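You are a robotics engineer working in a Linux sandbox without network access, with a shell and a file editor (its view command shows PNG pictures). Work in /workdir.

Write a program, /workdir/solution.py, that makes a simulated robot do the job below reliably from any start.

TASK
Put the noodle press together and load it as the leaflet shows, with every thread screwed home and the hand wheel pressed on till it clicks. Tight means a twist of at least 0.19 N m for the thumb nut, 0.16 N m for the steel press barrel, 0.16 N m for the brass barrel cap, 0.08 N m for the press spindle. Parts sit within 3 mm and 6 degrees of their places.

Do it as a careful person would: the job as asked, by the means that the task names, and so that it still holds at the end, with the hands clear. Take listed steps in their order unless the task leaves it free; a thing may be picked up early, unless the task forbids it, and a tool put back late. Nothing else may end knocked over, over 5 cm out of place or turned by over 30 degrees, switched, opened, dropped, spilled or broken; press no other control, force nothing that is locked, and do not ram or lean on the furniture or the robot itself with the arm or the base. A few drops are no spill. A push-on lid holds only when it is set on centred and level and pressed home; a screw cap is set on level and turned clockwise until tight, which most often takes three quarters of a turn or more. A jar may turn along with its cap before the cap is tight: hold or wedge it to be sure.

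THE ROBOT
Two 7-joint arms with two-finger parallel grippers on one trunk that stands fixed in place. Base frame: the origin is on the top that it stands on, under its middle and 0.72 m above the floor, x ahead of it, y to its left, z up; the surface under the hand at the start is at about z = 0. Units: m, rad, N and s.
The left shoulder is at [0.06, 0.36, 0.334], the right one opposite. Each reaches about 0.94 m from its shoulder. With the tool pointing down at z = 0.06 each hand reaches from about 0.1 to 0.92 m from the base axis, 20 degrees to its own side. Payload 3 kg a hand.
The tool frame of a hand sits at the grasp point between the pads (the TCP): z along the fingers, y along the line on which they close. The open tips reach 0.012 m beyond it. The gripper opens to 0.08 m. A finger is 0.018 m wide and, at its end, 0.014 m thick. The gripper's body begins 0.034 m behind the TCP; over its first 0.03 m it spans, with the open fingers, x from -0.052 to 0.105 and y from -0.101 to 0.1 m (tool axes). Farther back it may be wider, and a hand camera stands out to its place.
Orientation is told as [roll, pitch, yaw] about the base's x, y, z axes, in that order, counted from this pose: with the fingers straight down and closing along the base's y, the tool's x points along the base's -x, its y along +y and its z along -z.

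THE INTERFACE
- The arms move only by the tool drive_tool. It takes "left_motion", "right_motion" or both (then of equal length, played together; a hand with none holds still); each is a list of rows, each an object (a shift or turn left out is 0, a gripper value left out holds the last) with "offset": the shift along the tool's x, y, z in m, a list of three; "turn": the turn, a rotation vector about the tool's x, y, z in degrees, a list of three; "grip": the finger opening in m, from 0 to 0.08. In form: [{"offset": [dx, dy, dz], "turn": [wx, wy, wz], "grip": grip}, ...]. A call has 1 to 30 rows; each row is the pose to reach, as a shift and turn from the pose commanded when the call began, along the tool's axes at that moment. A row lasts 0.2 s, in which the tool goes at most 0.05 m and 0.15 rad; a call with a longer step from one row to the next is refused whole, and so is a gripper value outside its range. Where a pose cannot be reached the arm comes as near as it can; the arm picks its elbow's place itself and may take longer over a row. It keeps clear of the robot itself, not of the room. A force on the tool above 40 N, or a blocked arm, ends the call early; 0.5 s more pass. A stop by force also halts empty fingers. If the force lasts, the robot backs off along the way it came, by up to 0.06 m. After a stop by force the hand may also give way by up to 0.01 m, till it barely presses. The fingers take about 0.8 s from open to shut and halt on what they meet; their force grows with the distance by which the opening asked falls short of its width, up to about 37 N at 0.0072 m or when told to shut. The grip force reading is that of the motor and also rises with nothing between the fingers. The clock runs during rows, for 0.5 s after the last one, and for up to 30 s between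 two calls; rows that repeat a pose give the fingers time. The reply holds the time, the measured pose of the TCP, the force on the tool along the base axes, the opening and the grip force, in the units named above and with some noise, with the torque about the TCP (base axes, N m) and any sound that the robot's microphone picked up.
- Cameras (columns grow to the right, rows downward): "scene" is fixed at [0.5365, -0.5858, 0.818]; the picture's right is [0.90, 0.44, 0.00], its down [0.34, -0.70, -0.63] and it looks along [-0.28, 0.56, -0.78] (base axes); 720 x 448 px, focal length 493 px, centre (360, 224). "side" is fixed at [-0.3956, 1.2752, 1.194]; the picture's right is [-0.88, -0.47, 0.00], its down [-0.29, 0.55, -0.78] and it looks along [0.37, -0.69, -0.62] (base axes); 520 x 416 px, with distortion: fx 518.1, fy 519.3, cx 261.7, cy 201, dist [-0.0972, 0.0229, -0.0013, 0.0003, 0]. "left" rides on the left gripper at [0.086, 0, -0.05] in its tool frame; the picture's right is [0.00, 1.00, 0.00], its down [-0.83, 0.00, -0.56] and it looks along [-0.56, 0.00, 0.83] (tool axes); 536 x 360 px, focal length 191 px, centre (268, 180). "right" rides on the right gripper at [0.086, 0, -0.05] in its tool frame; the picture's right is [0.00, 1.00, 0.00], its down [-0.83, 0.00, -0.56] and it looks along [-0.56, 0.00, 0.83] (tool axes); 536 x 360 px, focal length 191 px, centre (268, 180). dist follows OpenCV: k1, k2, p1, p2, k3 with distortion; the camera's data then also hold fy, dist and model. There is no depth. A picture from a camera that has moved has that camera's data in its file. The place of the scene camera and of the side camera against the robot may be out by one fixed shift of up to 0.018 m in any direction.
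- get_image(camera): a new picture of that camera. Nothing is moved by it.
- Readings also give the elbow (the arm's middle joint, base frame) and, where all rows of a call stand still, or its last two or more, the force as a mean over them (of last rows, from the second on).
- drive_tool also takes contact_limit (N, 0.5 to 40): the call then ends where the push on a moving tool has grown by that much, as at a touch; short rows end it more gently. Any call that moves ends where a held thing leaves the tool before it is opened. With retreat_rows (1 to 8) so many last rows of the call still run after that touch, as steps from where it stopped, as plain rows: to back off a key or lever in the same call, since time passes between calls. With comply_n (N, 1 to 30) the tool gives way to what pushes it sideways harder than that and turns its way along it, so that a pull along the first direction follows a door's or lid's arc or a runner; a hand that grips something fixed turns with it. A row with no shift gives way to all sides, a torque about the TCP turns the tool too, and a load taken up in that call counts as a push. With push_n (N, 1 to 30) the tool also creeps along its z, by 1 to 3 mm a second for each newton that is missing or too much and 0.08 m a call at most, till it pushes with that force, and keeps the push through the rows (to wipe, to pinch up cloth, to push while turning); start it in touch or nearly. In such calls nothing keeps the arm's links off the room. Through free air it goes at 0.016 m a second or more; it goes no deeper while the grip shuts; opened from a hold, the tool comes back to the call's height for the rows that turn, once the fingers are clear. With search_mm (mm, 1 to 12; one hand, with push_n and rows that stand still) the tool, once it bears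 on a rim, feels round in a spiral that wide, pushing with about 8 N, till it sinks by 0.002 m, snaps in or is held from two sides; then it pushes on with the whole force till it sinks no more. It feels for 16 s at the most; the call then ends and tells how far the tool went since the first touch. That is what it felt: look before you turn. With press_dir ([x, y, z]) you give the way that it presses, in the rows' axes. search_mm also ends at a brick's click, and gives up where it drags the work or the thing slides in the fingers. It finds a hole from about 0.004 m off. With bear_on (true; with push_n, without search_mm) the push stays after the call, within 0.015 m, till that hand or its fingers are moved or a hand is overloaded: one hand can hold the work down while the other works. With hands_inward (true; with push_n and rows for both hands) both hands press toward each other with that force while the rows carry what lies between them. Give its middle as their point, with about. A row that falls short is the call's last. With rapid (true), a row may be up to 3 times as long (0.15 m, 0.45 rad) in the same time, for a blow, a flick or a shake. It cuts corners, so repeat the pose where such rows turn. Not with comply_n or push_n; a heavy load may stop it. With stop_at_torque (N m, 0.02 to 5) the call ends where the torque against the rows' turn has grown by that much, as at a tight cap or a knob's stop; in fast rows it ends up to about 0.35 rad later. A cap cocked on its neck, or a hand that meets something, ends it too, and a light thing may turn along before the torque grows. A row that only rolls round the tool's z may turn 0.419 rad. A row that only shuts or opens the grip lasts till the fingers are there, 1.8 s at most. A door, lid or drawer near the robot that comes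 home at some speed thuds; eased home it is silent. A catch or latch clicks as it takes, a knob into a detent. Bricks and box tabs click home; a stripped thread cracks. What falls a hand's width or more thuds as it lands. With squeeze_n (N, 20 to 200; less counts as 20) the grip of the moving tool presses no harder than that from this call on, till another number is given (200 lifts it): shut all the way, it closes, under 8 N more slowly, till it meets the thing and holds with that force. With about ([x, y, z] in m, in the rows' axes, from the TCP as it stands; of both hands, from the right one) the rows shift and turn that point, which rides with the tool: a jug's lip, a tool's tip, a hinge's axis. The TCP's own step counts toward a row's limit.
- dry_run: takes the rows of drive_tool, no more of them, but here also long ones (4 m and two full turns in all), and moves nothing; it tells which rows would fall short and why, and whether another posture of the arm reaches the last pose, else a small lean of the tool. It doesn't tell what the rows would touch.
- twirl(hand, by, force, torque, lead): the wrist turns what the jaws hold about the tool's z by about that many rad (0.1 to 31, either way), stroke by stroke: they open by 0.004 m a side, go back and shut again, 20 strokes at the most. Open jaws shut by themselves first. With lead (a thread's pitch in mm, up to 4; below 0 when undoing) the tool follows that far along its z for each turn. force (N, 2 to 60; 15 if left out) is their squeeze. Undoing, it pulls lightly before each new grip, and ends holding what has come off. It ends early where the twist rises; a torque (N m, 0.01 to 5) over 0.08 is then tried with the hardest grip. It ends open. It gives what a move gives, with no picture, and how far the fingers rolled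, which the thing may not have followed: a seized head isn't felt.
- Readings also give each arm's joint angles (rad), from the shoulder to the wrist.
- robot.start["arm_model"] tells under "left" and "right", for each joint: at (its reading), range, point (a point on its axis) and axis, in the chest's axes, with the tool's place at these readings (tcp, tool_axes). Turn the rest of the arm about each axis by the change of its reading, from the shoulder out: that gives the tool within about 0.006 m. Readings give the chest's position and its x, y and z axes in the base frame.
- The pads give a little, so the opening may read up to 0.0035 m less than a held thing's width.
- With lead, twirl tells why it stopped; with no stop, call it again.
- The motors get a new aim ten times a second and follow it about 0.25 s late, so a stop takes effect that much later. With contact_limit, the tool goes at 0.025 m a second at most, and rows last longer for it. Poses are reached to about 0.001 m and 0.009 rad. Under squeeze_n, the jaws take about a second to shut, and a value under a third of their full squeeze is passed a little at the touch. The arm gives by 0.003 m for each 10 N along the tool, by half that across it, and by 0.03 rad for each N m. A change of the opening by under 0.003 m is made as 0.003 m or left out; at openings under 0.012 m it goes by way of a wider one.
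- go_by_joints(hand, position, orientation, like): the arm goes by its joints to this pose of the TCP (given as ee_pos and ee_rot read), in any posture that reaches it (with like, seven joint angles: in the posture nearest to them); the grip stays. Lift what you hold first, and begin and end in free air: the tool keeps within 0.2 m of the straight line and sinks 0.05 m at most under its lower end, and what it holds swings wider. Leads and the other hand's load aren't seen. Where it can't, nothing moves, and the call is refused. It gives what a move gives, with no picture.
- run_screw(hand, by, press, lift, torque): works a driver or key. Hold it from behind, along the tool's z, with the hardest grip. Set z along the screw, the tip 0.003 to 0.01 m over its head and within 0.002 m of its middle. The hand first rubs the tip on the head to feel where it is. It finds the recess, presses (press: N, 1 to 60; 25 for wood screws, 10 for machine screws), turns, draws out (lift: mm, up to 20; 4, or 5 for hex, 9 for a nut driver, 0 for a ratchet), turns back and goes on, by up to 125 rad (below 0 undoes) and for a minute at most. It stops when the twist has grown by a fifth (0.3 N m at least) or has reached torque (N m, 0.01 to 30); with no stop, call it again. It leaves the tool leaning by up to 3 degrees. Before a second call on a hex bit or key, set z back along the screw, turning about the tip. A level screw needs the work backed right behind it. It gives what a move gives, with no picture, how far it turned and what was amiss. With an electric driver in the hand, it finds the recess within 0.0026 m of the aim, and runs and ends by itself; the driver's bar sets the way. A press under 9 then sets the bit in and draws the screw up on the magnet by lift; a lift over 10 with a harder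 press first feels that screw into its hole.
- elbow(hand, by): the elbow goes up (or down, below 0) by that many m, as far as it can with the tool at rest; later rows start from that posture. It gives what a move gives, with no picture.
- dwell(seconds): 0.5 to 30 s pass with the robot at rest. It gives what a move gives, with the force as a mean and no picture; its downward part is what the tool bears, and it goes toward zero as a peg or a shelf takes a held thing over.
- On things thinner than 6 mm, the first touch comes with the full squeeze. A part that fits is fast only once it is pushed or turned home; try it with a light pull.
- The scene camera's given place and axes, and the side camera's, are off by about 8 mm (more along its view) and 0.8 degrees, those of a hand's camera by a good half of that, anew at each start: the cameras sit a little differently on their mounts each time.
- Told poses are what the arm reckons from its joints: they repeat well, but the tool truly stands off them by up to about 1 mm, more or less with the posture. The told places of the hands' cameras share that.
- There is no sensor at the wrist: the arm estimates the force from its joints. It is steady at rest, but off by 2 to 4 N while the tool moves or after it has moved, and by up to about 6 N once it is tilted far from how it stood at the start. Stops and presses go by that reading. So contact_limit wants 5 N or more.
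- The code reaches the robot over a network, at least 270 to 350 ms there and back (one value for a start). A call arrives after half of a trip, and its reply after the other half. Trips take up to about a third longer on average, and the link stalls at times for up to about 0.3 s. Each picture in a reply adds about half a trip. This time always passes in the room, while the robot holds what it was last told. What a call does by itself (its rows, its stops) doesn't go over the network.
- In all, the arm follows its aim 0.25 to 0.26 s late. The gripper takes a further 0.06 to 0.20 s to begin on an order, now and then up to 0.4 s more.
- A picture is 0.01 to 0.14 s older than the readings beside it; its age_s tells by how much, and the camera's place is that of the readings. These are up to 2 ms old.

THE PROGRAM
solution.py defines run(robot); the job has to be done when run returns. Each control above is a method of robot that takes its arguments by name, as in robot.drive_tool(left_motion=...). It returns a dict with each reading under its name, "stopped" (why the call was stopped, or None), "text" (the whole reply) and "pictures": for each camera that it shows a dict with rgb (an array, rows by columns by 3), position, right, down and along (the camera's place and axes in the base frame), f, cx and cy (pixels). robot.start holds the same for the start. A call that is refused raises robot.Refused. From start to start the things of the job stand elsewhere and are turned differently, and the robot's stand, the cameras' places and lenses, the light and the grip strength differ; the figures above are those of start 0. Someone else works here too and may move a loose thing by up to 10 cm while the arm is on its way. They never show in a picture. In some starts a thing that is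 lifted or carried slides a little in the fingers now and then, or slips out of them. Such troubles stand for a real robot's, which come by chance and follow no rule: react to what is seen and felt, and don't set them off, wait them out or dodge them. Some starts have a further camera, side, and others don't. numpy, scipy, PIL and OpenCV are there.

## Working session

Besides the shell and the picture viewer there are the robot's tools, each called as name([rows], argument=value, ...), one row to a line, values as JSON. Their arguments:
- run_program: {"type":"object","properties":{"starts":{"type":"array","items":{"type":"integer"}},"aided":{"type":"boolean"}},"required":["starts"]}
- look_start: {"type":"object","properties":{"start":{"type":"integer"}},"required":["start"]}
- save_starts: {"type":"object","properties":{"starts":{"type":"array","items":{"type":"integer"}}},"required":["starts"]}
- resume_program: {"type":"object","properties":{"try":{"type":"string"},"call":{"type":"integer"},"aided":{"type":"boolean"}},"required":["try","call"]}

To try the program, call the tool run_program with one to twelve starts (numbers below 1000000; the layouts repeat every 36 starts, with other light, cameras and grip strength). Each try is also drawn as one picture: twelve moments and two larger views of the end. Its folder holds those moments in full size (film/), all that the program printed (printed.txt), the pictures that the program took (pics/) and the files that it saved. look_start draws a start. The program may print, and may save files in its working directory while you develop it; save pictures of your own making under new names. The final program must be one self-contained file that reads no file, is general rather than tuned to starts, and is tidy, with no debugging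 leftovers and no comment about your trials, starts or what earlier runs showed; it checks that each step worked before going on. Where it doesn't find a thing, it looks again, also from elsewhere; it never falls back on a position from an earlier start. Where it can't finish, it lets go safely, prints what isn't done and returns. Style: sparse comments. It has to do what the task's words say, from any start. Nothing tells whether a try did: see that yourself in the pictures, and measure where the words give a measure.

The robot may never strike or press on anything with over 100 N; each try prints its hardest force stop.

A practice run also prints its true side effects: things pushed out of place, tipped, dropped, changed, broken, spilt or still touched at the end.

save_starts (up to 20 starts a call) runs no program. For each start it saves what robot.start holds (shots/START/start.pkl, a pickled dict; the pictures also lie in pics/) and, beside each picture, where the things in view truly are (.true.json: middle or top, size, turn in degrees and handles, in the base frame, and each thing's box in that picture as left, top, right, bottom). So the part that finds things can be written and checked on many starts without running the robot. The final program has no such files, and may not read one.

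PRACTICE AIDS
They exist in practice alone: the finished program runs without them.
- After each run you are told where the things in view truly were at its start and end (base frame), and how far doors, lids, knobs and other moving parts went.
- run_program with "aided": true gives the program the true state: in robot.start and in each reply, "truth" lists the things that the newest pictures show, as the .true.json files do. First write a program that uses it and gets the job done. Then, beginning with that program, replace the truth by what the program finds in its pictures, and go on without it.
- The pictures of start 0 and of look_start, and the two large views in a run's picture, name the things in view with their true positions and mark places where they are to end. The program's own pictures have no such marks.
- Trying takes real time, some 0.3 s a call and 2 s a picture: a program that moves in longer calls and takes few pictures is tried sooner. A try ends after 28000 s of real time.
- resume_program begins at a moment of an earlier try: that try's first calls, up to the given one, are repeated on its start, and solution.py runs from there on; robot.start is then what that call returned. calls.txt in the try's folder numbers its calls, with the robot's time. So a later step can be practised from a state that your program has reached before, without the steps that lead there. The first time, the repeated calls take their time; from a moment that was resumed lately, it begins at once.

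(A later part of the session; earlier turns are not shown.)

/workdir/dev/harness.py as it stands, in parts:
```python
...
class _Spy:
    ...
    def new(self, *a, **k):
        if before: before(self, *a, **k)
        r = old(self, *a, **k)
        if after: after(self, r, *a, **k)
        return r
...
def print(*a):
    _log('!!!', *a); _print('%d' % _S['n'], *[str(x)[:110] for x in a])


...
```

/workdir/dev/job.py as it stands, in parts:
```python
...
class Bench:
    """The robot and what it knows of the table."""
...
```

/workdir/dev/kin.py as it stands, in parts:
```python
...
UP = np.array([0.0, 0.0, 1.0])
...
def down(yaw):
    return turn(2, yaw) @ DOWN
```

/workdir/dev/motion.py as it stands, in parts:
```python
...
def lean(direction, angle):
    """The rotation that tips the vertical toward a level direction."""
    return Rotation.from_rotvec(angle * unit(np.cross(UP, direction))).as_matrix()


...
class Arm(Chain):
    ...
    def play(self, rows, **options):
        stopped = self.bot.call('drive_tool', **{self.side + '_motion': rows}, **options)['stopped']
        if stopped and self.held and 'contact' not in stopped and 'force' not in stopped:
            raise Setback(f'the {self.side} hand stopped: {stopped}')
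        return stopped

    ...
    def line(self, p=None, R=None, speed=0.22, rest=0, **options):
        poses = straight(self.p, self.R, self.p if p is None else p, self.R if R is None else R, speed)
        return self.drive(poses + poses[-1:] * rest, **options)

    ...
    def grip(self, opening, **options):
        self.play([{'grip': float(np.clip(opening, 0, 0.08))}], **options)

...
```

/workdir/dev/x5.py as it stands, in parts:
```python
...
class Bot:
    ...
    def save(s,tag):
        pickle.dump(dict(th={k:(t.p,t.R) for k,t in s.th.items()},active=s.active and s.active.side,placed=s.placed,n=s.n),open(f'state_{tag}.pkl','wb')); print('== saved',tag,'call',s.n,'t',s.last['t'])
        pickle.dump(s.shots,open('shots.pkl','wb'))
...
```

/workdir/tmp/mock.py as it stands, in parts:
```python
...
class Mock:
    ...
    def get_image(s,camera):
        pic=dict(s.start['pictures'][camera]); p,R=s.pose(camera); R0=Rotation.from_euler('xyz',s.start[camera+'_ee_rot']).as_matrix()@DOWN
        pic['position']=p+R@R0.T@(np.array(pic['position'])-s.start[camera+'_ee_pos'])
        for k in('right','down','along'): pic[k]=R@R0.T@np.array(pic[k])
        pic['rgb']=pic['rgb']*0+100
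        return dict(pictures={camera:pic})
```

run_program(starts=[1,4,21,26], aided=true)

```text
start 1: the program ran to its end; ended at 248 s after 162 calls; force stops 0; side effects: none; picture: runs/020_start1/film.png
truly, at the start (base frame, m): press leg middle [0.433, 0.349, 0.048], turned -91.0 degrees; press leg middle [0.432, 0.299, 0.048], turned -91.0 degrees; green catch dish middle [0.211, 0.193, 0.011], turned 40.0 degrees; blue press bridge middle [0.428, 0.078, 0.01], turned -93.0 degrees; pierced brass die middle [0.234, -0.011, 0.004], turned 109.0 degrees; red seal ring middle [0.416, -0.268, 0.004], turned 22.0 degrees; rice dough plug middle [0.231, -0.214, 0.017], turned -44.0 degrees; wooden piston middle [0.17, 0.076, 0.011], turned -146.0 degrees; thumb nut middle [0.285, 0.328, 0.008], turned -116.0 degrees; thumb nut middle [0.368, 0.317, 0.008], turned -101.0 degrees; steel press barrel middle [0.148, -0.114, 0.032], turned 93.0 degrees; brass barrel cap middle [0.234, -0.133, 0.013], turned -11.0 degrees; press spindle middle [0.344, 0.248, 0.011], turned -55.0 degrees; black hand wheel middle [0.39, -0.071, 0.009], turned -171.0 degrees; leaflet middle [0.611, 0.03, 0.121], turned -86.0 degrees; pan support middle [0.357, 0.469, 0.048], turned 0.0 degrees
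truly, at the end (base frame, m): press leg middle [0.433, 0.349, 0.048], turned -91.0 degrees; press leg middle [0.432, 0.299, 0.048], turned -91.0 degrees; green catch dish middle [0.213, 0.191, 0.011], turned 36.0 degrees; blue press bridge middle [0.428, 0.078, 0.01], turned -93.0 degrees; pierced brass die middle [0.234, -0.011, 0.004], turned 109.0 degrees; red seal ring middle [0.416, -0.268, 0.004], turned 22.0 degrees; rice dough plug middle [0.231, -0.214, 0.017], turned -44.0 degrees; wooden piston middle [0.17, 0.076, 0.011], turned -146.0 degrees; thumb nut middle [0.285, 0.328, 0.008], turned -116.0 degrees; thumb nut middle [0.368, 0.317, 0.008], turned -101.0 degrees; steel press barrel middle [0.148, -0.114, 0.032], turned 93.0 degrees; brass barrel cap middle [0.234, -0.133, 0.013], turned -11.0 degrees; press spindle middle [0.344, 0.248, 0.011], turned -55.0 degrees; black hand wheel middle [0.39, -0.071, 0.009], turned -171.0 degrees; pan support middle [0.357, 0.601, 0.048], turned 0.0 degrees; pan support middle [0.357, 0.557, 0.048], turned 0.0 degrees
114 catch dish: the fingers did not close on it
128 catch dish: the fingers did not close on it
141 catch dish: the right hand stopped: stopped in row 3 (right hand): the held thing left the tool; the commanded
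xis[2] > 0.9 else 0.02, seated) < 0.4:
       ~~~~~~~~~~^^^^^^^^^^^^^^^^^^^^^^^^^^^^^^^^^^^^^^^^^^^^^^^^^^^^^^^^^^^^^^^^^^^^^^^^^^^^^
  File "solution.py", line 1491, in new
    r = old(self, *a, **k)
  File "solution.py", line 1074, in refit
    free += [np.r_[0, 0, 0, 0.03 * unit(np.cross(thing.axis, UP))]] if lying else [np.r_[0, 0, 0, 0.02 * axis] for axis in np.eye(3)[:2]] * tips
                                                                                  ~~~~~~~~~~~~~~~~~~~~~~~~~~~~~~~~~~~~~~~~~~~~~~~~~~~~~~~~^~~~~~
TypeError: can't multiply sequence by non-int of type 'numpy.bool'

t 248 cpu 33 rss 266

start 4: the program ran to its end; ended at 220 s after 132 calls; force stops 0; side effects: none; picture: runs/020_start4/film.png
truly, at the start (base frame, m): press leg middle [0.421, 0.267, 0.048], turned -88.0 degrees; press leg middle [0.423, 0.217, 0.048], turned -88.0 degrees; green catch dish middle [0.161, 0.087, 0.011], turned -47.0 degrees; blue press bridge middle [0.426, 0.024, 0.01], turned 102.0 degrees; pierced brass die middle [0.084, -0.178, 0.004], turned -162.0 degrees; red seal ring middle [0.424, -0.397, 0.004], turned 25.0 degrees; rice dough plug middle [0.168, -0.075, 0.017], turned 168.0 degrees; wooden piston middle [0.316, -0.294, 0.011], turned -83.0 degrees; thumb nut middle [0.287, 0.207, 0.008], turned -164.0 degrees; thumb nut middle [0.29, 0.299, 0.008], turned -58.0 degrees; steel press barrel middle [0.368, -0.197, 0.032], turned 152.0 degrees; brass barrel cap middle [0.178, -0.184, 0.013], turned 101.0 degrees; press spindle middle [0.327, 0.136, 0.011], turned 164.0 degrees; black hand wheel middle [0.32, -0.36, 0.009], turned -171.0 degrees; leaflet middle [0.616, -0.041, 0.121], turned -89.0 degrees; pan support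 middle [0.357, 0.501, 0.048], turned 0.0 degrees
truly, at the end (base frame, m): press leg middle [0.421, 0.267, 0.048], turned -88.0 degrees; press leg middle [0.423, 0.217, 0.048], turned -88.0 degrees; green catch dish middle [0.128, 0.004, 0.011], turned -46.0 degrees; blue press bridge middle [0.426, 0.024, 0.01], turned 102.0 degrees; pierced brass die middle [0.084, -0.178, 0.004], turned -162.0 degrees; red seal ring middle [0.424, -0.397, 0.004], turned 25.0 degrees; rice dough plug middle [0.168, -0.075, 0.017], turned 168.0 degrees; wooden piston middle [0.316, -0.294, 0.011], turned -83.0 degrees; thumb nut middle [0.287, 0.207, 0.008], turned -164.0 degrees; thumb nut middle [0.29, 0.299, 0.008], turned -58.0 degrees; steel press barrel middle [0.368, -0.197, 0.032], turned 152.0 degrees; brass barrel cap middle [0.178, -0.184, 0.013], turned 101.0 degrees; press spindle middle [0.327, 0.136, 0.011], turned 164.0 degrees; black hand wheel middle [0.32, -0.36, 0.009], turned -171.0 degrees; burner frame middle [0.326, 0.67, 0.023], turned -90.0 degrees; leg rack middle [0.423, 0.217, 0.011], turned -88.0 degrees
truly, parts that move: second left window handle turns from 0 (shut) to 90 (open) degrees: 0 at the start, 0 to 0 on the way, 0 at the end
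xis[2] > 0.9 else 0.02, seated) < 0.4:
       ~~~~~~~~~~^^^^^^^^^^^^^^^^^^^^^^^^^^^^^^^^^^^^^^^^^^^^^^^^^^^^^^^^^^^^^^^^^^^^^^^^^^^^^
  File "solution.py", line 1491, in new
    r = old(self, *a, **k)
  File "solution.py", line 1074, in refit
    free += [np.r_[0, 0, 0, 0.03 * unit(np.cross(thing.axis, UP))]] if lying else [np.r_[0, 0, 0, 0.02 * axis] for axis in np.eye(3)[:2]] * tips
                                                                                  ~~~~~~~~~~~~~~~~~~~~~~~~~~~~~~~~~~~~~~~~~~~~~~~~~~~~~~~~^~~~~~
TypeError: can't multiply sequence by non-int of type 'numpy.bool'

t 220 cpu 32 rss 275

start 21: the program ran to its end; ended at 314 s after 214 calls; force stops 0; side effects: none; picture: runs/020_start21/film.png
truly, at the start (base frame, m): press leg middle [0.415, 0.25, 0.048], turned -90.0 degrees; press leg middle [0.415, 0.2, 0.048], turned -90.0 degrees; green catch dish middle [0.302, 0.159, 0.011], turned 171.0 degrees; blue press bridge middle [0.426, 0.02, 0.01], turned -109.0 degrees; pierced brass die middle [0.124, -0.031, 0.004], turned -164.0 degrees; red seal ring middle [0.2, -0.04, 0.004], turned -160.0 degrees; rice dough plug middle [0.367, -0.283, 0.017], turned 52.0 degrees; wooden piston middle [0.197, 0.088, 0.011], turned -55.0 degrees; thumb nut middle [0.31, 0.244, 0.008], turned -32.0 degrees; thumb nut middle [0.135, 0.05, 0.008], turned 157.0 degrees; steel press barrel middle [0.314, -0.364, 0.032], turned 7.0 degrees; brass barrel cap middle [0.267, -0.242, 0.013], turned 81.0 degrees; press spindle middle [0.51, 0.307, 0.011], turned 151.0 degrees; black hand wheel middle [0.446, -0.296, 0.009], turned -79.0 degrees; leaflet middle [0.627, 0.023, 0.121], turned -90.0 degrees; pan support middle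 [0.357, 0.413, 0.048], turned 0.0 degrees
truly, at the end (base frame, m): press leg middle [0.415, 0.25, 0.048], turned -90.0 degrees; press leg middle [0.415, 0.2, 0.048], turned -90.0 degrees; green catch dish middle [0.289, 0.149, 0.011], turned 168.0 degrees; blue press bridge middle [0.426, 0.02, 0.01], turned -109.0 degrees; pierced brass die middle [0.124, -0.031, 0.004], turned -164.0 degrees; red seal ring middle [0.2, -0.04, 0.004], turned -160.0 degrees; rice dough plug middle [0.367, -0.283, 0.017], turned 52.0 degrees; wooden piston middle [0.197, 0.088, 0.011], turned -55.0 degrees; thumb nut middle [0.31, 0.244, 0.008], turned -32.0 degrees; thumb nut middle [0.135, 0.05, 0.008], turned 157.0 degrees; steel press barrel middle [0.314, -0.364, 0.032], turned 7.0 degrees; brass barrel cap middle [0.267, -0.242, 0.013], turned 81.0 degrees; press spindle middle [0.51, 0.307, 0.011], turned 151.0 degrees; black hand wheel middle [0.446, -0.296, 0.009], turned -79.0 degrees; burner frame middle [0.326, 0.67, 0.023], turned -90.0 degrees; small dough ball middle [0.22, -0.725, 0.021], turned -20.0 degrees
113 catch dish: the fingers did not close on it
127 catch dish: the fingers did not close on it
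141 catch dish: the fingers did not close on it
155 catch dish: the fingers did not close on it
169 catch dish: the fingers did not close on it
183 catch dish: the fingers did not close on it
197 catch dish: the fingers did not close on it
211 catch dish: the fingers did not close on it
214 not done: catch dish, leg, leg, bridge, thumb nut, thumb nut, die, seal ring, barrel, dough, piston, barrel ca
t 314 cpu 35 rss 283

start 26: the program ran to its end; ended at 335 s after 214 calls; force stops 0; side effects: none; picture: runs/020_start26/film.png
truly, at the start (base frame, m): press leg middle [0.416, 0.283, 0.048], turned -67.0 degrees; press leg middle [0.435, 0.237, 0.048], turned -67.0 degrees; green catch dish middle [0.309, 0.22, 0.011], turned -79.0 degrees; blue press bridge middle [0.423, -0.006, 0.01], turned -88.0 degrees; pierced brass die middle [0.384, -0.158, 0.004], turned 15.0 degrees; red seal ring middle [0.19, 0.081, 0.004], turned 164.0 degrees; rice dough plug middle [0.451, -0.197, 0.017], turned -82.0 degrees; wooden piston middle [0.458, -0.264, 0.011], turned -178.0 degrees; thumb nut middle [0.077, 0.132, 0.008], turned -19.0 degrees; thumb nut middle [0.206, -0.047, 0.008], turned -78.0 degrees; steel press barrel middle [0.372, -0.34, 0.032], turned 89.0 degrees; brass barrel cap middle [0.297, -0.211, 0.013], turned 159.0 degrees; press spindle middle [0.243, -0.131, 0.011], turned -25.0 degrees; black hand wheel middle [0.257, -0.367, 0.009], turned -166.0 degrees; leaflet middle [0.626, -0.142, 0.121], turned -91.0 degrees; leg rack middle [0.435, 0.237, 0.011], turned -67.0 degrees
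truly, at the end (base frame, m): press leg middle [0.416, 0.283, 0.048], turned -67.0 degrees; press leg middle [0.435, 0.237, 0.048], turned -67.0 degrees; green catch dish middle [0.298, 0.203, 0.011], turned -86.0 degrees; blue press bridge middle [0.423, -0.006, 0.01], turned -88.0 degrees; pierced brass die middle [0.384, -0.158, 0.004], turned 15.0 degrees; red seal ring middle [0.19, 0.081, 0.004], turned 164.0 degrees; rice dough plug middle [0.451, -0.197, 0.017], turned -82.0 degrees; wooden piston middle [0.458, -0.264, 0.011], turned -178.0 degrees; thumb nut middle [0.077, 0.132, 0.008], turned -19.0 degrees; thumb nut middle [0.206, -0.047, 0.008], turned -78.0 degrees; steel press barrel middle [0.372, -0.34, 0.032], turned 89.0 degrees; brass barrel cap middle [0.297, -0.211, 0.013], turned 159.0 degrees; press spindle middle [0.243, -0.131, 0.011], turned -25.0 degrees; black hand wheel middle [0.257, -0.367, 0.009], turned -166.0 degrees; burner frame middle [0.326, 0.67, 0.023], turned -90.0 degrees; pan support middle [0.357, 0.501, 0.048], turned 0.0 degrees
113 catch dish: the fingers did not close on it
127 catch dish: the fingers did not close on it
141 catch dish: the fingers did not close on it
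155 catch dish: the fingers did not close on it
169 catch dish: the fingers did not close on it
183 catch dish: the fingers did not close on it
197 catch dish: the fingers did not close on it
211 catch dish: the fingers did not close on it
214 not done: catch dish, leg, leg, bridge, thumb nut, thumb nut, die, seal ring, barrel, dough, piston, barrel ca
t 335 cpu 35 rss 274
```

```bash
cd /workdir; cut -c1-260 runs/020_start4/log.txt | sed -n '36,200p'; grep -E "take |refit" runs/020_start21/log.txt | cut -c1-200 | head -24; grep "held thing" runs/020_start1/log.txt
```

```text
  66   92.8    survey r [439.9 -99.7 259.4] [  -0.    0. -153.] F [-0.4  0.2 -1. ] open 80.1 0N q   
  69   94.0    travel r [ 470.1 -443.   261.8] [  0.   0. 160.] F [1.1 1.  0.8] open 80.1 0N q [ 0.2 -0.3 -0.4  2.6 -0.2  0.9 -2.9]  
  70   97.7    survey r [ 471.1 -443.4  262. ] [  0.   0. 160.] F [0.8 1.2 0.6] open 80.1 0N q   
  73   99.8    travel r [ 331.  -680.7  241.3] [ 1. 11. 40.] F [ 1.5  0.7 -0.2] open 80.1 0N q [-0.4 -0.3 -0.4  2.6 -0.4  0.9 -1.2]  
  74  105.6    travel r [ 321.2 -689.5  239.6] [ 0. 12. 35.] F [ 1.8  1.6 -0.5] open 80.1 0N q [-0.4 -0.2 -0.4  2.6 -0.4  0.9 -1.2]  
  75  106.7    survey r [ 321.4 -689.4  239.6] [ 0. 12. 35.] F [ 1.7  1.7 -0.5] open 80.1 0N q   
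  76  107.9 found base p[315.5   0.8   0. ] yaw 90.1 tilt 0.0 1.04
  76  107.9 found leaflet p[ 347.4 -950.7    0. ] yaw 0.2 tilt 0.0 1.11
  76  107.9 found leaflet p[474.4 680.    0. ] yaw 0.1 tilt 0.0 1.05
  76  107.9 found leaflet p[504.3 -44.6   0. ] yaw 0.7 tilt 0.0 0.95
  76  107.9 found rack p[422.6 218.7   0. ] yaw 92.7 tilt 0.0 0.94
  76  107.9 found bridge p[426.2  25.2   0. ] yaw 102.7 tilt 0.0 TRUE c[426.  24.  10.] foot 0 yaw 102.0 tilt 0 1.05
  76  107.9 found dish p[160.7  88.    0. ] yaw 0.0 tilt 0.0 TRUE c[161.  87.  11.] foot 0 yaw -47.0 tilt 0 1.01
  76  107.9 found ring p[ 424.9 -396.4    0. ] yaw 0.0 tilt 0.0 TRUE c[ 424. -397.    4.] foot 0 yaw 25.0 tilt 0 1.02
  76  107.9 found cap p[ 178.3 -183.9    0. ] yaw 0.0 tilt 0.0 TRUE c[ 178. -184.   13.] foot 0 yaw 101.0 tilt 0 1.05
  76  107.9 found die p[  83.2 -177.8    0. ] yaw 0.0 tilt 0.0 TRUE c[  84. -178.    4.] foot 0 yaw -162.0 tilt 0 0.98
  76  107.9 found nut p[286.7 208.7   0. ] yaw 0.0 tilt 0.0 TRUE c[287. 207.   8.] foot 0 yaw -164.0 tilt 0 1.09
  76  107.9 found nut p[288.5 300.3   0. ] yaw 0.0 tilt 0.0 TRUE c[290. 299.   8.] foot 0 yaw -58.0 tilt 0 1.08
  76  107.9 found wheel p[ 320.7 -359.4    0. ] yaw 0.0 tilt 0.0 TRUE c[ 320. -360.    9.] foot 0 yaw -171.0 tilt 0 1.12
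  76  107.9 found piston p[ 316.6 -293.4    0. ] yaw 0.0 tilt 0.0 TRUE c[ 316. -294.   11.] foot 0 yaw -83.0 tilt 0 0.98
  76  107.9 found dough p[167.8 -74.6   0. ] yaw 0.0 tilt 0.0 TRUE c[168. -75.  17.] foot 0 yaw 168.0 tilt 0 1.13
  76  107.9 found barrel p[ 369.  -195.8    0. ] yaw 0.0 tilt 0.0 TRUE c[ 368. -197.   32.] foot 0 yaw 152.0 tilt 0 1.01
  76  107.9 found spindle p[297.9 145.4   5.6] yaw -15.3 tilt 80.0 TRUE c[327. 136.  11.] foot -7 yaw 164.0 tilt 80 1.16
  76  107.9 found leg p[420.3 268.6   5. ] yaw 92.7 tilt 0.0 TRUE c[421. 267.  48.] foot 5 yaw -88.0 tilt 0 0.21
  76  107.9 found leg p[422.6 218.7   5. ] yaw 92.7 tilt 0.0 TRUE c[423. 217.  48.] foot 5 yaw -88.0 tilt 0 0.21
  76  107.9 lens [array([ 6.7, -2.3, -1.2,  2.4,  7.3,  4.6]), array([ 0.5,  0.9, -0.2,  7.1, -5. ,  1.1])]
  76  107.9 === BUILD ('dish', 0) cpu 30
  76  107.9 TAKE dish p[160.7  88.    0. ] yaw 0.0 tilt 0.0 TRUE c[161.  87.  11.] foot 0 yaw -47.0 tilt 0
  78  107.9    travel r [345.8 -22.2 154.1] [ -1.   1. 102.] F [ 2.3 -1.6 -1.4] open 80.1 0N q [ 0.5  0.   0.4  2.6 -0.   0.5 -0.9]  
  79  142.9    travel r [315.3   0.8 150.4] [  0.   0. 105.] F [ 1.7 -0.8 -0.5] open 80.1 0N q [ 0.5  0.   0.4  2.6 -0.   0.5 -0.9]  
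  80  143.9    tune r [315.5   0.7 150.4] [  0.  -0. 105.] F [ 1.7 -1.2 -0.3] open 80.1 0N q   
  81  145.0    sight r [315.5   0.7 150.4] [  0.  -0. 105.] F [ 1.8 -1.2 -0.2] open 80.1 0N q   
  83  146.2    roll r [315.4  -0.1 150.2] [ 0.  0. 13.] F [ 0.4 -0.7 -0.4] open 80.1 0N q   
  85  148.8    roll r [315.4   0.1 150.3] [  0.  -0. 105.] F [1.2 0.5 1.1] open 80.1 0N q   
  86  151.4    roll r [315.4   0.6 150.7] [  -0.   -0. -163.] F [ 1.3 -0.3 -1.6] open 80.1 0N q   
  88  153.5    roll r [315.1   0.2 150.6] [ -0.  -0. 105.] F [ 1.  -0.5 -0.9] open 80.1 0N q   
  89  156.2    sight r [315.4   1.2 150.7] [ -0.  -0. 105.] F [ 0.9 -0.9 -1.1] open 80.1 0N q   
  90  157.3    tune r [315.3   0.   74.1] [  0.   0. 105.] F [ 0.1 -1.4 -0.8] open 80.1 0N q   
  91  158.5    sight r [315.   -0.3  74.3] [  0.   0. 105.] F [-0.1 -1.2 -1. ] open 80.1 0N q   
  93  159.8    roll r [314.8  -0.2  74.4] [-0.  0. 13.] F [ 0.4 -0.4 -1.5] open 80.1 0N q   
  95  162.3    roll r [315.5  -0.2  74.3] [  0.   0. 105.] F [ 0.3 -0.1  0.2] open 80.1 0N q   
  96  164.9    roll r [314.9  -0.1  74.2] [   0.   -0. -163.] F [ 2.1 -0.5 -0.8] open 80.1 0N q   
  98  167.0    roll r [315.3  -0.5  74.6] [  0.  -0. 105.] F [0.7 0.4 0.2] open 80.1 0N q   
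  99  169.6    sight r [315.4   0.5  74.4] [  0.   1. 105.] F [ 1.  -0.2  0.3] open 80.1 0N q   
  99  170.7 tuned right [ 0.8  0.9 -0.2  8.  -5.4  1.3] base p[315.7   0.6   0. ] yaw 90.1 tilt 0.0
 101  170.7    travel r [190.1  58.1  78.7] [  -0.    0. -135.] F [ 1.7  0.1 -1. ] open 80.1 0N q [ 0.4  0.3  0.7  2.6 -0.6  0.4 -2.2]  
 102  176.7    sight r [190.2  58.1  78.6] [  -0.    0. -135.] F [ 1.4 -0.2 -1. ] open 80.1 0N q   
 104  177.9    roll r [189.5  58.   78.2] [  0.  -0. 133.] F [ 1.  -1.3 -0.5] open 80.1 0N q   
 106  180.6    roll r [189.9  58.2  78.4] [  -0.   -0. -135.] F [-0.2 -0.3  0. ] open 80.1 0N q   
 107  183.1    sight r [189.7  58.1  78.4] [  -0.    0. -135.] F [ 0.  -0.4  0. ] open 80.1 0N q   
 107  184.2 refit 1.20 dish p[161.5  87.8  -0.1] yaw 0.0 tilt 0.0 TRUE c[161.  87.  11.] foot 0 yaw -47.0 tilt 0 views [103, 105]
 108  184.2    grip r [190.3  57.9  79.3] [  -0.    0. -135.] F [ 0.2 -0.4  0.1] open 14.3 0N q   
 109  185.9    take r [189.9  57.9  48.5] [   0.    0. -135.] F [ 0.9 -0.8  0.4] open 14.3 0N q   
 110  186.9    take r [190.5  56.9  28.2] [   0.    0. -135.] F [ 0.9 -0.4  1.5] open 14.3 0N q  {'contact_limit': 9} 
 111  188.8    grip r [190.6  56.8  28.2] [   0.    0. -135.] F [ 0.8 -0.4  1.7] open 0.0 21N q  {'squeeze_n': 200} 
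 112  190.1    take r [190.4  56.9  73.4] [   0.    0. -135.] F [ 1.1 -0.5 -1.3] open 0.0 20N q   
 112  191.5 took with right goal [315.5   0.8  10. ] hold [  0.9 -42.8  28.2]
 114  191.5    travel r [284.7 -29.6  95.8] [  0.  -0. 135.] F [ 0.2  0.6 -0.7] open 0.0 21N q [ 0.4  0.1  0.6  2.7 -0.2  0.3 -1.3]  
 115  195.9    travel r [283.9 -28.9  71.8] [  0.   0. 135.] F [ 0.9 -0.2  0.9] open 0.0 21N q [ 0.4  0.2  0.5  2.7 -0.4  0.3 -1.1]  
 116  197.1    sight r [283.8 -29.1  71.9] [  0.   0. 135.] F [ 0.9 -0.2  0.7] open 0.0 21N q   
 118  198.3    roll r [283.8 -29.5  71.3] [-0.  0. 43.] F [ 1.9 -0.1 -0.7] open 0.0 21N q   
 120  200.9    roll r [283.7 -28.9  71.2] [  0.   0. 136.] F [ 1.8 -0.3 -1.2] open 0.0 20N q   
 121  203.6    sight r [283.8 -28.8  72.5] [  0.   0. 135.] F [ 1.6 -0.2 -1.7] open 0.0 21N q   
 121  204.6 feel -0.01 moved [-0.  0. -0.] [ 0.  0. -0.] dish p[315.    0.7  43.7] yaw -89.8 tilt 0.4 TRUE c[128.   4.  11.] foot 0 yaw -46.0 tilt 0 view 117
 121  204.6 refit 1.10 base p[315.8   0.4  -0.2] yaw 90.1 tilt 0.0 views [117, 119]
 122  204.6    insert r [284.8 -30.   43.8] [  1.  -0. 135.] F [ 0.4 -0.5  0.5] open 0.0 21N q   
 123  206.5    insert r [284.1 -29.7  37.5] [ -0.   0. 135.] F [-0.2 -0.5  0.4] open 0.0 21N q  {'contact_limit': 6} 
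 124  208.4    grip r [284.1 -29.7  37.5] [ -0.   0. 135.] F [-0.1 -0.3  0. ] open 10.9 0N q   
 125  209.6    inspect r [284. -30.  67.] [ -0.   0. 135.] F [ 0.9 -0.8 -2.6] open 10.9 0N q   
 126  210.8    inspect r [283.7 -30.   91.8] [ -0.   0. 135.] F [ 0.9 -0.9 -2. ] open 30.1 0N q   
 127  212.3    sight r [283.7 -30.   91.8] [ -0.   0. 135.] F [ 1.1 -0.8 -2. ] open 30.1 0N q   
 129  213.7    roll r [284.2 -29.5  92.1] [-0. -0. 43.] F [ 1.7 -0.9 -1.3] open 30.1 0N q   
 131  216.2    roll r [284.6 -29.9  92. ] [  0.  -0. 135.] F [ 1.9  0.5 -0.5] open 30.1 0N q   
 132  218.7    sight r [283.2 -29.5  91.8] [ -0.  -0. 135.] F [ 2.1 -0.1 -0.8] open 30.1 0N q   
 132  219.8 refit 1.20 base p[315.9   0.5  -0.6] yaw 90.0 tilt 0.0 views [128, 130]
 132  219.8 Traceback (most recent call last):
  File "solution.py", line 1538, in run
    _run(_Spy(robot))
    ~~~~^^^^^^^^^^^^^
  File "solution.py", line 1429, in run
    while steps and job.build(*steps[0]):
                    ~~~~~~~~~^^^^^^^^^^^
  File "solution.py", line 1491, in new
    r = old(self, *a, **k)
  File "solution.py", line 1395, in build
    self.deliver(self.active)
    ~~~~~~~~~~~~^^^^^^^^^^^^^
  File "solution.py", line 1294, in deliver
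    self.insert(arm, self.seat(part, spec.stop).p - R @ arm.hold[0], R)
    ~~~~~~~~~~~^^^^^^^^^^^^^^^^^^^^^^^^^^^^^^^^^^^^^^^^^^^^^^^^^^^^^^^^
  File "solution.py", line 1313, in insert
    self.release(arm)
    ~~~~~~~~~~~~^^^^^
  File "solution.py", line 1326, in release
    self.inspect(arm, part)
    ~~~~~~~~~~~~^^^^^^^^^^^
  File "solution.py", line 1341, in inspect
    if self.refit(part, views, 0 if seated else 0.006 if part.axis[2] > 0.9 else 0.02, seated) < 0.4:
       ~~~~~~~~~~^^^^^^^^^^^^^^^^^^^^^^^^^^^^^^^^^^^^^^^^^^^^^^^^^^^^^^^^^^^^^^^^^^^^^^^^^^^^^
  File "solution.py", line 1491, in new
    r = old(self, *a, **k)
  File "solution.py", line 1074, in refit
    free += [np.r_[0, 0, 0, 0.03 * unit(np.cross(thing.axis, UP))]] if lying else [np.r_[0, 0, 0, 0.02 * axis] for axis in np.eye(3)[:2]] * tips
                                                                                  ~~~~~~~~~~~~~~~~~~~~~~~~~~~~~~~~~~~~~~~~~~~~~~~~~~~~~~~~^~~~~~
TypeError: can't multiply sequence by non-int of type 'numpy.bool'

 107  171.4 refit 0.96 dish p[302.  159.1  -0.3] yaw 0.0 tilt 0.0 TRUE c[302. 159.  11.] foot 0 yaw 171.0 tilt 0 views [103, 105]
 109  173.1    take r [270.5 129.2  48.6] [ -0.  -0. 135.] F [ 1.3 -0.3  0.7] open 13.9 0N q   
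 110  174.1    take r [269.7 127.7  28.1] [ -0.   0. 135.] F [-0.3 -0.3  1.9] open 13.9 0N q  {'contact_limit': 9} 
 113  178.4    take r [269.7 127.8  77.9] [  0.   0. 135.] F [ 1.   1.4 -0.7] open 16.1 0N q   
 121  189.1 refit 0.97 dish p[299.3 156.7  -0.2] yaw 0.0 tilt 0.0 TRUE c[299. 157.  11.] foot 0 yaw 170.0 tilt 0 views [117, 119]
 123  190.8    take r [268.1 126.9  47.2] [ -0.   0. 135.] F [-0.8  0.9  0.3] open 14.3 0N q   
 124  191.8    take r [268.9 126.3  29.1] [ -0.  -0. 135.] F [-0.4 -0.1  0.3] open 14.3 0N q  {'contact_limit': 9} 
 127  196.2    take r [268.3 126.   78.8] [ -0.  -0. 135.] F [-1.3  1.2 -1. ] open 15.6 0N q   
 135  207.1 refit 0.96 dish p[298.1 155.4  -0.1] yaw 0.0 tilt 0.0 TRUE c[298. 155.  11.] foot 0 yaw 170.0 tilt 0 views [131, 133]
 137  208.8    take r [267.5 125.1  48.5] [  0.  -0. 135.] F [ 0.7  1.1 -0.2] open 13.7 0N q   
 138  209.8    take r [267.6 125.   28. ] [  0.   0. 135.] F [0.8 1.1 0.7] open 13.7 0N q  {'contact_limit': 9} 
 141  214.1    take r [267.4 124.9  77.9] [ -0.   0. 135.] F [-0.3  1.7 -0.7] open 16.1 0N q   
 149  225.2 refit 0.98 dish p[296.5 152.8  -0.1] yaw 0.0 tilt 0.0 TRUE c[296. 153.  11.] foot 0 yaw 169.0 tilt 0 views [145, 147]
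 151  226.9    take r [266.  122.5  48.1] [ -0.  -0. 135.] F [-0.1 -0.2  0.1] open 13.5 0N q   
 152  228.0    take r [265.7 122.6  29.2] [  0.   0. 135.] F [-0.2  1.1 -0.5] open 13.5 0N q  {'contact_limit': 9} 
 155  232.4    take r [266.  122.1  78.7] [  0.   0. 135.] F [-0.5 -0.9 -0.5] open 15.6 0N q   
 163  243.0 refit 0.96 dish p[295.  151.5  -0.2] yaw 0.0 tilt 0.0 TRUE c[295. 152.  11.] foot 0 yaw 169.0 tilt 0 views [159, 161]
 165  244.7    take r [257.  129.   47.5] [  0.  -0. 120.] F [-0.6  0.2 -0.6] open 14.3 0N q   
 166  245.7    take r [258.5 130.2  28.8] [  0.  -0. 120.] F [ 0.1 -0.7 -1.2] open 14.3 0N q  {'contact_limit': 9} 
 169  250.0    take r [257.8 130.1  78.7] [ -0.  -0. 120.] F [0.  1.3 0.2] open 16.7 0N q   
 177  260.7 refit 0.96 dish p[294.3 150.5  -0.2] yaw 0.0 tilt 0.0 TRUE c[294. 150.  11.] foot 0 yaw 169.0 tilt 0 views [173, 175]
 179  262.3    take r [256.2 128.1  47.1] [  0.   0. 120.] F [ 0.3 -1.5  1.3] open 13.9 0N q   
 180  263.4    take r [257.9 129.8  29.1] [  0.   0. 120.] F [ 0.6 -1.2  0.3] open 13.9 0N q  {'contact_limit': 9} 
 183  267.6    take r [257.1 129.   79. ] [ -0.   0. 120.] F [ 1.1 -1.1 -1.7] open 16.5 0N q   
 141  219.6    take r [211.8 148.6  59.1] [   0.   -0. -180.] F [-0.5  0.8 -0.8] open 0.0 24N q   stopped in row 3 (right hand): the held thing left the tool; the commanded pose is now the measured one
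 141  220.7 !!! catch dish: the right hand stopped: stopped in row 3 (right hand): the held thing left the tool; the commanded pose is now the measured one
```

```bash
cd /workdir; grep -E "take |refit|grip|feel|insert" runs/020_start1/log.txt | cut -c1-200 | head -40; grep -E " grip " runs/020_start2[16]/log.txt | grep squeeze | cut -c1-160
```

```text
 108  177.7 refit 1.03 dish p[211.1 193.   -0.4] yaw 0.0 tilt 0.0 TRUE c[211. 193.  11.] foot 0 yaw 40.0 tilt 0 views [104, 106]
 109  177.7    grip r [201.2 154.   79.1] [  0.   0. 165.] F [-1.   0.   2.1] open 14.0 0N q   
 110  179.4    take r [200.7 153.3  48.1] [  0.   0. 165.] F [ 0.4 -0.5  0.6] open 14.0 0N q   
 111  180.6    take r [200.1 153.4  27.8] [  0.   0. 165.] F [-0.6  0.1  2.5] open 14.0 0N q  {'contact_limit': 9} 
 112  182.4    grip r [200.6 153.6  29. ] [ -0.  -0. 165.] F [-1.3 -0.5  1.9] open 5.5 33N q  {'squeeze_n': 200} 
 113  183.6    grip r [200.4 153.7  27.7] [  0.  -0. 165.] F [-1.2 -0.2  0.5] open 16.6 0N q   
 114  184.8    take r [200.2 153.   78.2] [  0.  -0. 165.] F [-0.1 -0.6  1.3] open 16.6 0N q   
 122  195.5 refit 1.15 dish p[210.8 191.8  -0.2] yaw 0.0 tilt 0.0 TRUE c[211. 192.  11.] foot 0 yaw 41.0 tilt 0 views [118, 120]
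 123  195.5    grip r [211.3 151.9  78.2] [ -0.  -0. 180.] F [ 2.2 -0.3  0. ] open 14.0 0N q   
 124  197.6    take r [210.  150.1  47.9] [ -0.   0. 180.] F [ 0.3 -1.5 -0.1] open 14.0 0N q   
 125  198.6    take r [211.4 150.5  29.2] [  -0.   -0. -180.] F [ 0.2 -1.6  1. ] open 14.0 0N q  {'contact_limit': 9} 
 126  200.4    grip r [211.4 150.5  29.6] [  -0.   -0. -180.] F [-0.1 -1.2  2.3] open 5.7 33N q  {'squeeze_n': 200} 
 127  201.8    grip r [211.4 149.3  28.6] [  0.  -0. 180.] F [ 0.2 -0.1  1.5] open 16.8 0N q   
 128  203.1    take r [211.1 149.6  79. ] [  0.  -0. 180.] F [ 1.3 -0.6  0.9] open 16.8 0N q   
 136  213.8 refit 1.16 dish p[211.5 189.7  -0.2] yaw 0.0 tilt 0.0 TRUE c[211. 190.  11.] foot 0 yaw 40.0 tilt 0 views [132, 134]
 137  213.8    grip r [211.  149.9  78.6] [ -1.  -0. 180.] F [-0.1  0.3  0.6] open 14.3 0N q   
 138  215.5    take r [210.8 147.5  47.6] [  0.  -0. 180.] F [-0.8 -1.8  1.2] open 14.3 0N q   
 139  216.5    take r [212.4 148.   29.1] [   0.   -0. -180.] F [-0.6  0.6  1.3] open 14.3 0N q  {'contact_limit': 9} 
 140  218.3    grip r [212.8 148.7  31.6] [  -0.   -0. -180.] F [ 0.  -0.8  5.5] open 3.9 33N q  {'squeeze_n': 200} 
 141  219.6    take r [211.8 148.6  59.1] [   0.   -0. -180.] F [-0.5  0.8 -0.8] open 0.0 24N q   stopped in row 3 (right hand): the held thing left the tool; the commanded pose is now the measured on
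 151  233.4 feel -0.02 moved [ 0. -0.  0.] [ 0.  0. -0.] dish p[315.5  99.8  43.1] yaw -60.5 tilt 0.3 TRUE c[213. 191.  11.] foot 0 yaw 36.0 tilt 0 view 147
 151  233.4 refit 1.28 base p[315.2  99.7  -0.2] yaw 89.8 tilt 0.0 views [147, 149]
 152  233.4    insert r [279.6  78.7  48. ] [  0.  -0. 120.] F [-0.7 -0.8  0.6] open 0.0 24N q   
 153  235.1    insert r [280.1  78.5  40.4] [ -0.   0. 120.] F [-0.2 -1.6  1.1] open 0.0 24N q  {'contact_limit': 6} 
 154  237.0    grip r [280.2  78.5  40.5] [ -0.   0. 120.] F [-0.3 -1.6  1.1] open 11.0 0N q   
 162  248.2 refit 1.39 base p[315.3  99.7  -0.7] yaw 89.8 tilt 0.0 views [158, 160]
    self.insert(arm, self.seat(part, spec.stop).p - R @ arm.hold[0], R)
  File "solution.py", line 1313, in insert
    if self.refit(part, views, 0 if seated else 0.006 if part.axis[2] > 0.9 else 0.02, seated) < 0.4:
  File "solution.py", line 1074, in refit
runs/020_start21/log.txt: 111  176.0    grip r [269.8 127.9  28.6] [ -0.   0. 135.] F [0.1 0.2 2.9] open 5.1 34N q  {'squeeze_n': 200} 
runs/020_start21/log.txt: 125  193.6    grip r [269.  126.5  29.7] [ -0.  -0. 135.] F [0.  0.5 1.2] open 4.6 34N q  {'squeeze_n': 200} 
runs/020_start21/log.txt: 139  211.6    grip r [267.5 125.   28.8] [ -0.   0. 135.] F [0.6 1.7 2. ] open 5.1 34N q  {'squeeze_n': 200} 
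runs/020_start21/log.txt: 153  229.8    grip r [265.6 122.7  29.8] [  0.   0. 135.] F [-0.7  1.3  1. ] open 4.6 34N q  {'squeeze_n': 200} 
runs/020_start21/log.txt: 167  247.5    grip r [258.7 130.2  29.2] [ -0.  -0. 120.] F [ 0.6 -0.7 -0.3] open 5.9 34N q  {'squeeze_n': 200} 
runs/020_start21/log.txt: 181  265.2    grip r [258.  129.8  29.5] [ -0.   0. 120.] F [ 0.7 -1.2  1.2] open 5.5 35N q  {'squeeze_n': 200} 
runs/020_start21/log.txt: 195  283.0    grip r [255.6 128.3  29.2] [  0.   0. 120.] F [0.1 0.4 1.8] open 5.9 34N q  {'squeeze_n': 200} 
runs/020_start21/log.txt: 209  301.4    grip r [248.9 148.3  28.6] [-0.  0. 90.] F [ 0.2 -0.4  1.6] open 5.3 34N q  {'squeeze_n': 200} 
runs/020_start26/log.txt: 111  186.8    grip r [278.2 190.8  28.4] [ -0.  -0. 135.] F [-0.4 -0.4 -0.6] open 5.7 27N q  {'squeeze_n': 200} 
runs/020_start26/log.txt: 125  206.0    grip r [276.6 188.7  29.4] [  0.  -0. 135.] F [-2.1 -1.  -1.6] open 5.1 27N q  {'squeeze_n': 200} 
runs/020_start26/log.txt: 139  225.2    grip r [275.7 186.5  28.6] [ -0.  -0. 135.] F [ 0.  -0.5 -0.2] open 5.7 27N q  {'squeeze_n': 200} 
runs/020_start26/log.txt: 153  244.4    grip r [274.4 183.5  28.5] [ -0.  -0. 135.] F [ 1.9 -1.3  1.3] open 5.7 27N q  {'squeeze_n': 200} 
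runs/020_start26/log.txt: 167  264.1    grip r [273.1 181.   28.5] [ -0.   0. 135.] F [ 0.3 -0.3  0.8] open 6.0 27N q  {'squeeze_n': 200} 
runs/020_start26/log.txt: 181  283.4    grip r [272.4 179.6  29.5] [ -0.  -0. 135.] F [0.5 0.9 0.9] open 5.4 26N q  {'squeeze_n': 200} 
runs/020_start26/log.txt: 195  303.0    grip r [271.1 176.9  28.4] [  0.  -0. 135.] F [ 0.3 -0.2  0. ] open 6.3 27N q  {'squeeze_n': 200} 
runs/020_start26/log.txt: 209  322.1    grip r [269.9 174.   29. ] [  0.   0. 135.] F [-0.4  0.6 -0.1] open 6.3 27N q  {'squeeze_n': 200} 
```

```bash
cd /workdir; ls runs/020_start21/pics | sed -n '30,50p' | tr '\n' ' '; python3 - <<'EOF'
from PIL import Image
import glob
fs=sorted(glob.glob('/workdir/runs/020_start21/pics/1[01]*png'))[:2]+sorted(glob.glob('/workdir/runs/020_start4/pics/1[01]*png'))[:3:2]
print(fs)
ims=[Image.open(f).resize((804,540),Image.BICUBIC) for f in fs]
o=Image.new('RGB',(1608,1080))
for i,im in enumerate(ims): o.paste(im,(i%2*804,i//2*540))
o.save('/workdir/tmp/a.png')
EOF
```

```text
066_right.png 070_right.json 070_right.png 076_right.json 076_right.png 081_right.json 081_right.png 086_right.json 086_right.png 092_right.json 092_right.png 100_right.json 100_right.png 102_right.json 102_right.png 106_right.json 106_right.png 111_right.json 111_right.png 114_right.json 114_right.png ['/workdir/runs/020_start21/pics/100_right.png', '/workdir/runs/020_start21/pics/102_right.png', '/workdir/runs/020_start4/pics/101_right.png', '/workdir/runs/020_start4/pics/106_right.png']
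```

View /workdir/tmp/a.png

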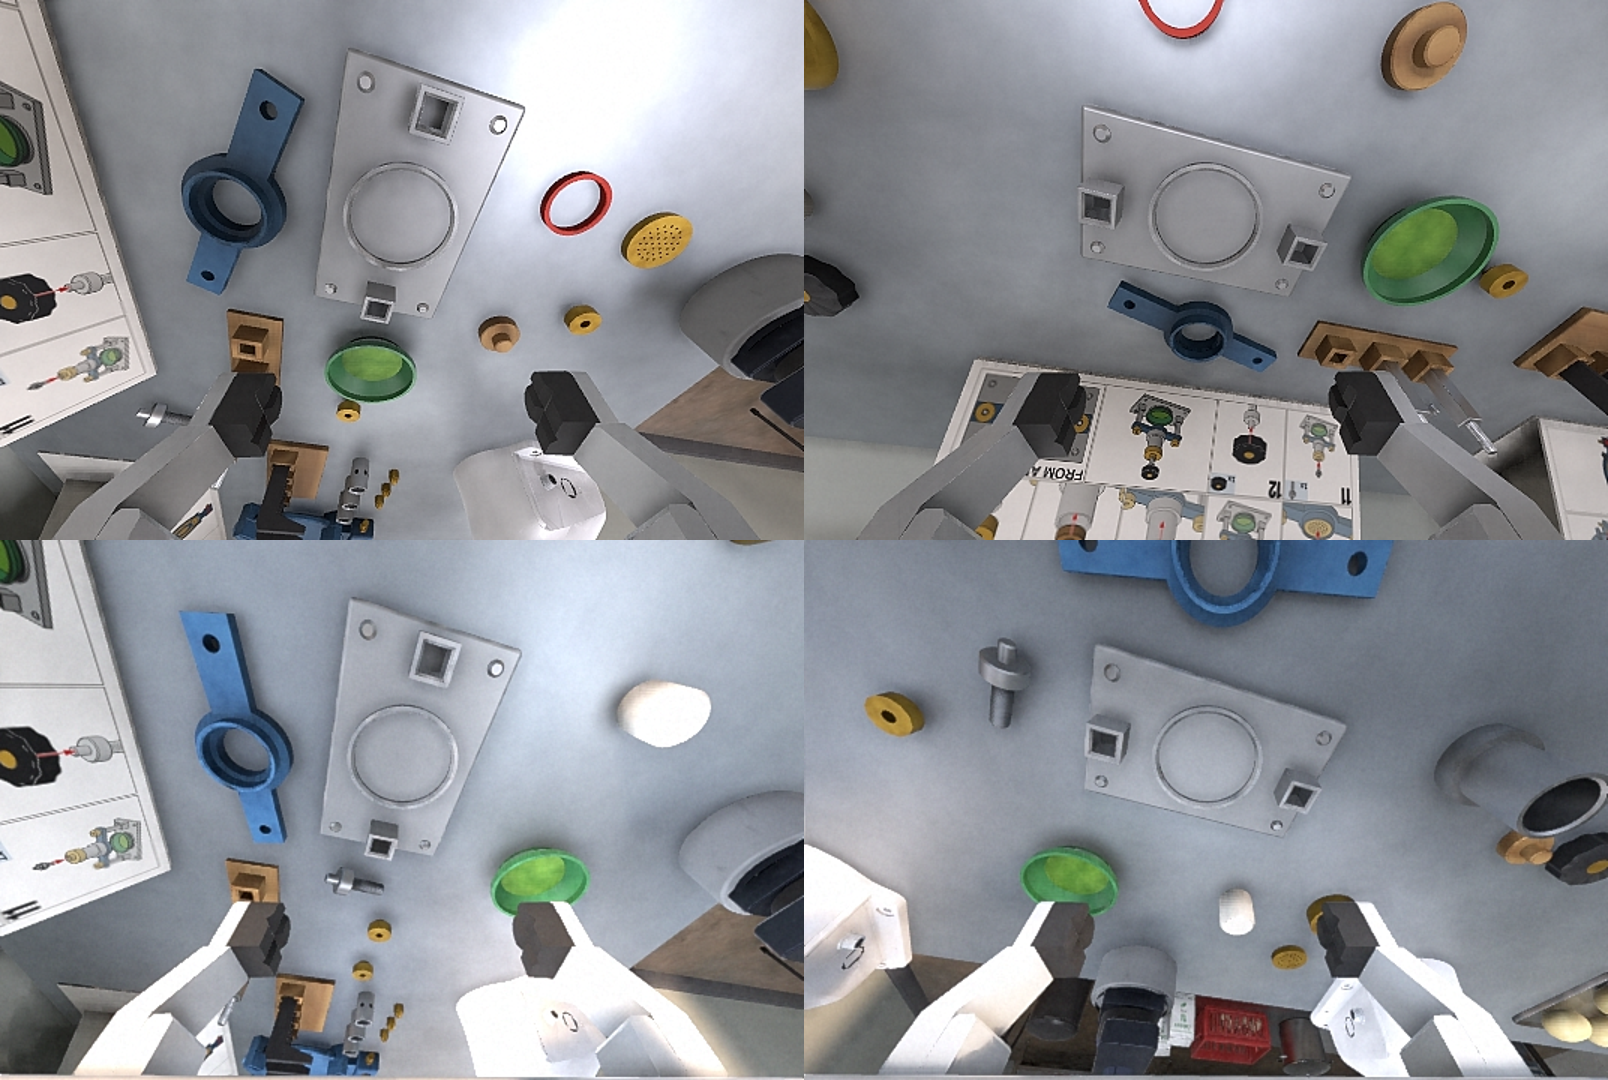

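```bash
cd /workdir; sed -n '100,116p' runs/020_start21/calls.txt; cat > dev/x8.py <<'EOF'


def run(robot):
    np.set_printoptions(precision=1, suppress=True, linewidth=200)
    b = Bench(robot); arm = b.arms[1]; arm.shift = np.array([0.0, 0, 0])
    def dish():
        t = robot.get_image(camera='right')['truth']
        t = t['things'] if isinstance(t, dict) else t
        return [x for x in t if 'dish' in x['name']][0]
    R0 = down(np.radians(135))
    for z, tilt in ((0.029, 0), (0.025, 0), (0.021, 0), (0.027, 0.15), (0.023, 0.15), (0.025, 0.3), (0.021, 0.3), (0.031, 0)):
        d = dish(); c = np.array(d['centre']) * [1, 1, 0]
        out = R0[:, 1]
        R = lean(out, tilt) @ R0
        mid = (22 + (z * 1000 - 12)) / 2
        p = c + out * (0.0425 - 0.0005 * (22 - mid) - 0.0005 + np.tan(tilt) * (z - mid / 1000)) + z * UP
        arm.grip(0.02)
        arm.line(p - 0.04 * R[:, 2], R, rest=1); arm.line(p, R, speed=0.03, contact_limit=9, rest=1)
        p0 = arm.p
        arm.grip(0, squeeze_n=200)
        o1, f1, p1, d1 = arm.opening, arm.force, arm.p, dish()
        s = arm.play([{'offset': list(arm.R.T @ UP * h)} for h in (0.01, 0.025, 0.04, 0.04)])
        o2, d2 = arm.opening, dish()
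        arm.line(p0 + 0.0005 * UP, R, speed=0.02, contact_limit=7, rest=1); p3 = arm.p
        arm.grip(0.018); arm.line(p - 0.05 * R[:, 2], R, rest=1)
        d3 = dish()
        print('z', z, 'tilt', tilt, 'open %.1f -> %.1f' % (o1 * 1000, o2 * 1000), 'Fz %.1f' % f1[2], (p1 - p0) * 1000, 'stop', s and s[:50], 'down at %.1f' % ((p3 - p0)[2] * 1000),
              *['| %s t%s' % ((np.array(x['centre']) - d['centre']) @ np.c_[out, np.cross(UP, out), UP] * 1000, x['tilt']) for x in (d1, d2, d3)])
EOF
cat dev/kin.py dev/motion.py dev/vision.py dev/shapes.py dev/find.py dev/job.py dev/x8.py > solution.py
```

```text
100 162.2 s dry_run
101 164.2 s drive_tool
102 165.5 s drive_tool
103 165.8 s get_image
104 167.9 s drive_tool
105 168.3 s get_image
106 170.4 s drive_tool
107 171.4 s drive_tool
108 173.1 s drive_tool
109 174.1 s drive_tool
110 176.0 s drive_tool
111 177.2 s drive_tool
112 178.4 s drive_tool
113 179.6 s drive_tool
114 180.3 s dry_run
115 181.9 s drive_tool
116 183.1 s drive_tool
```

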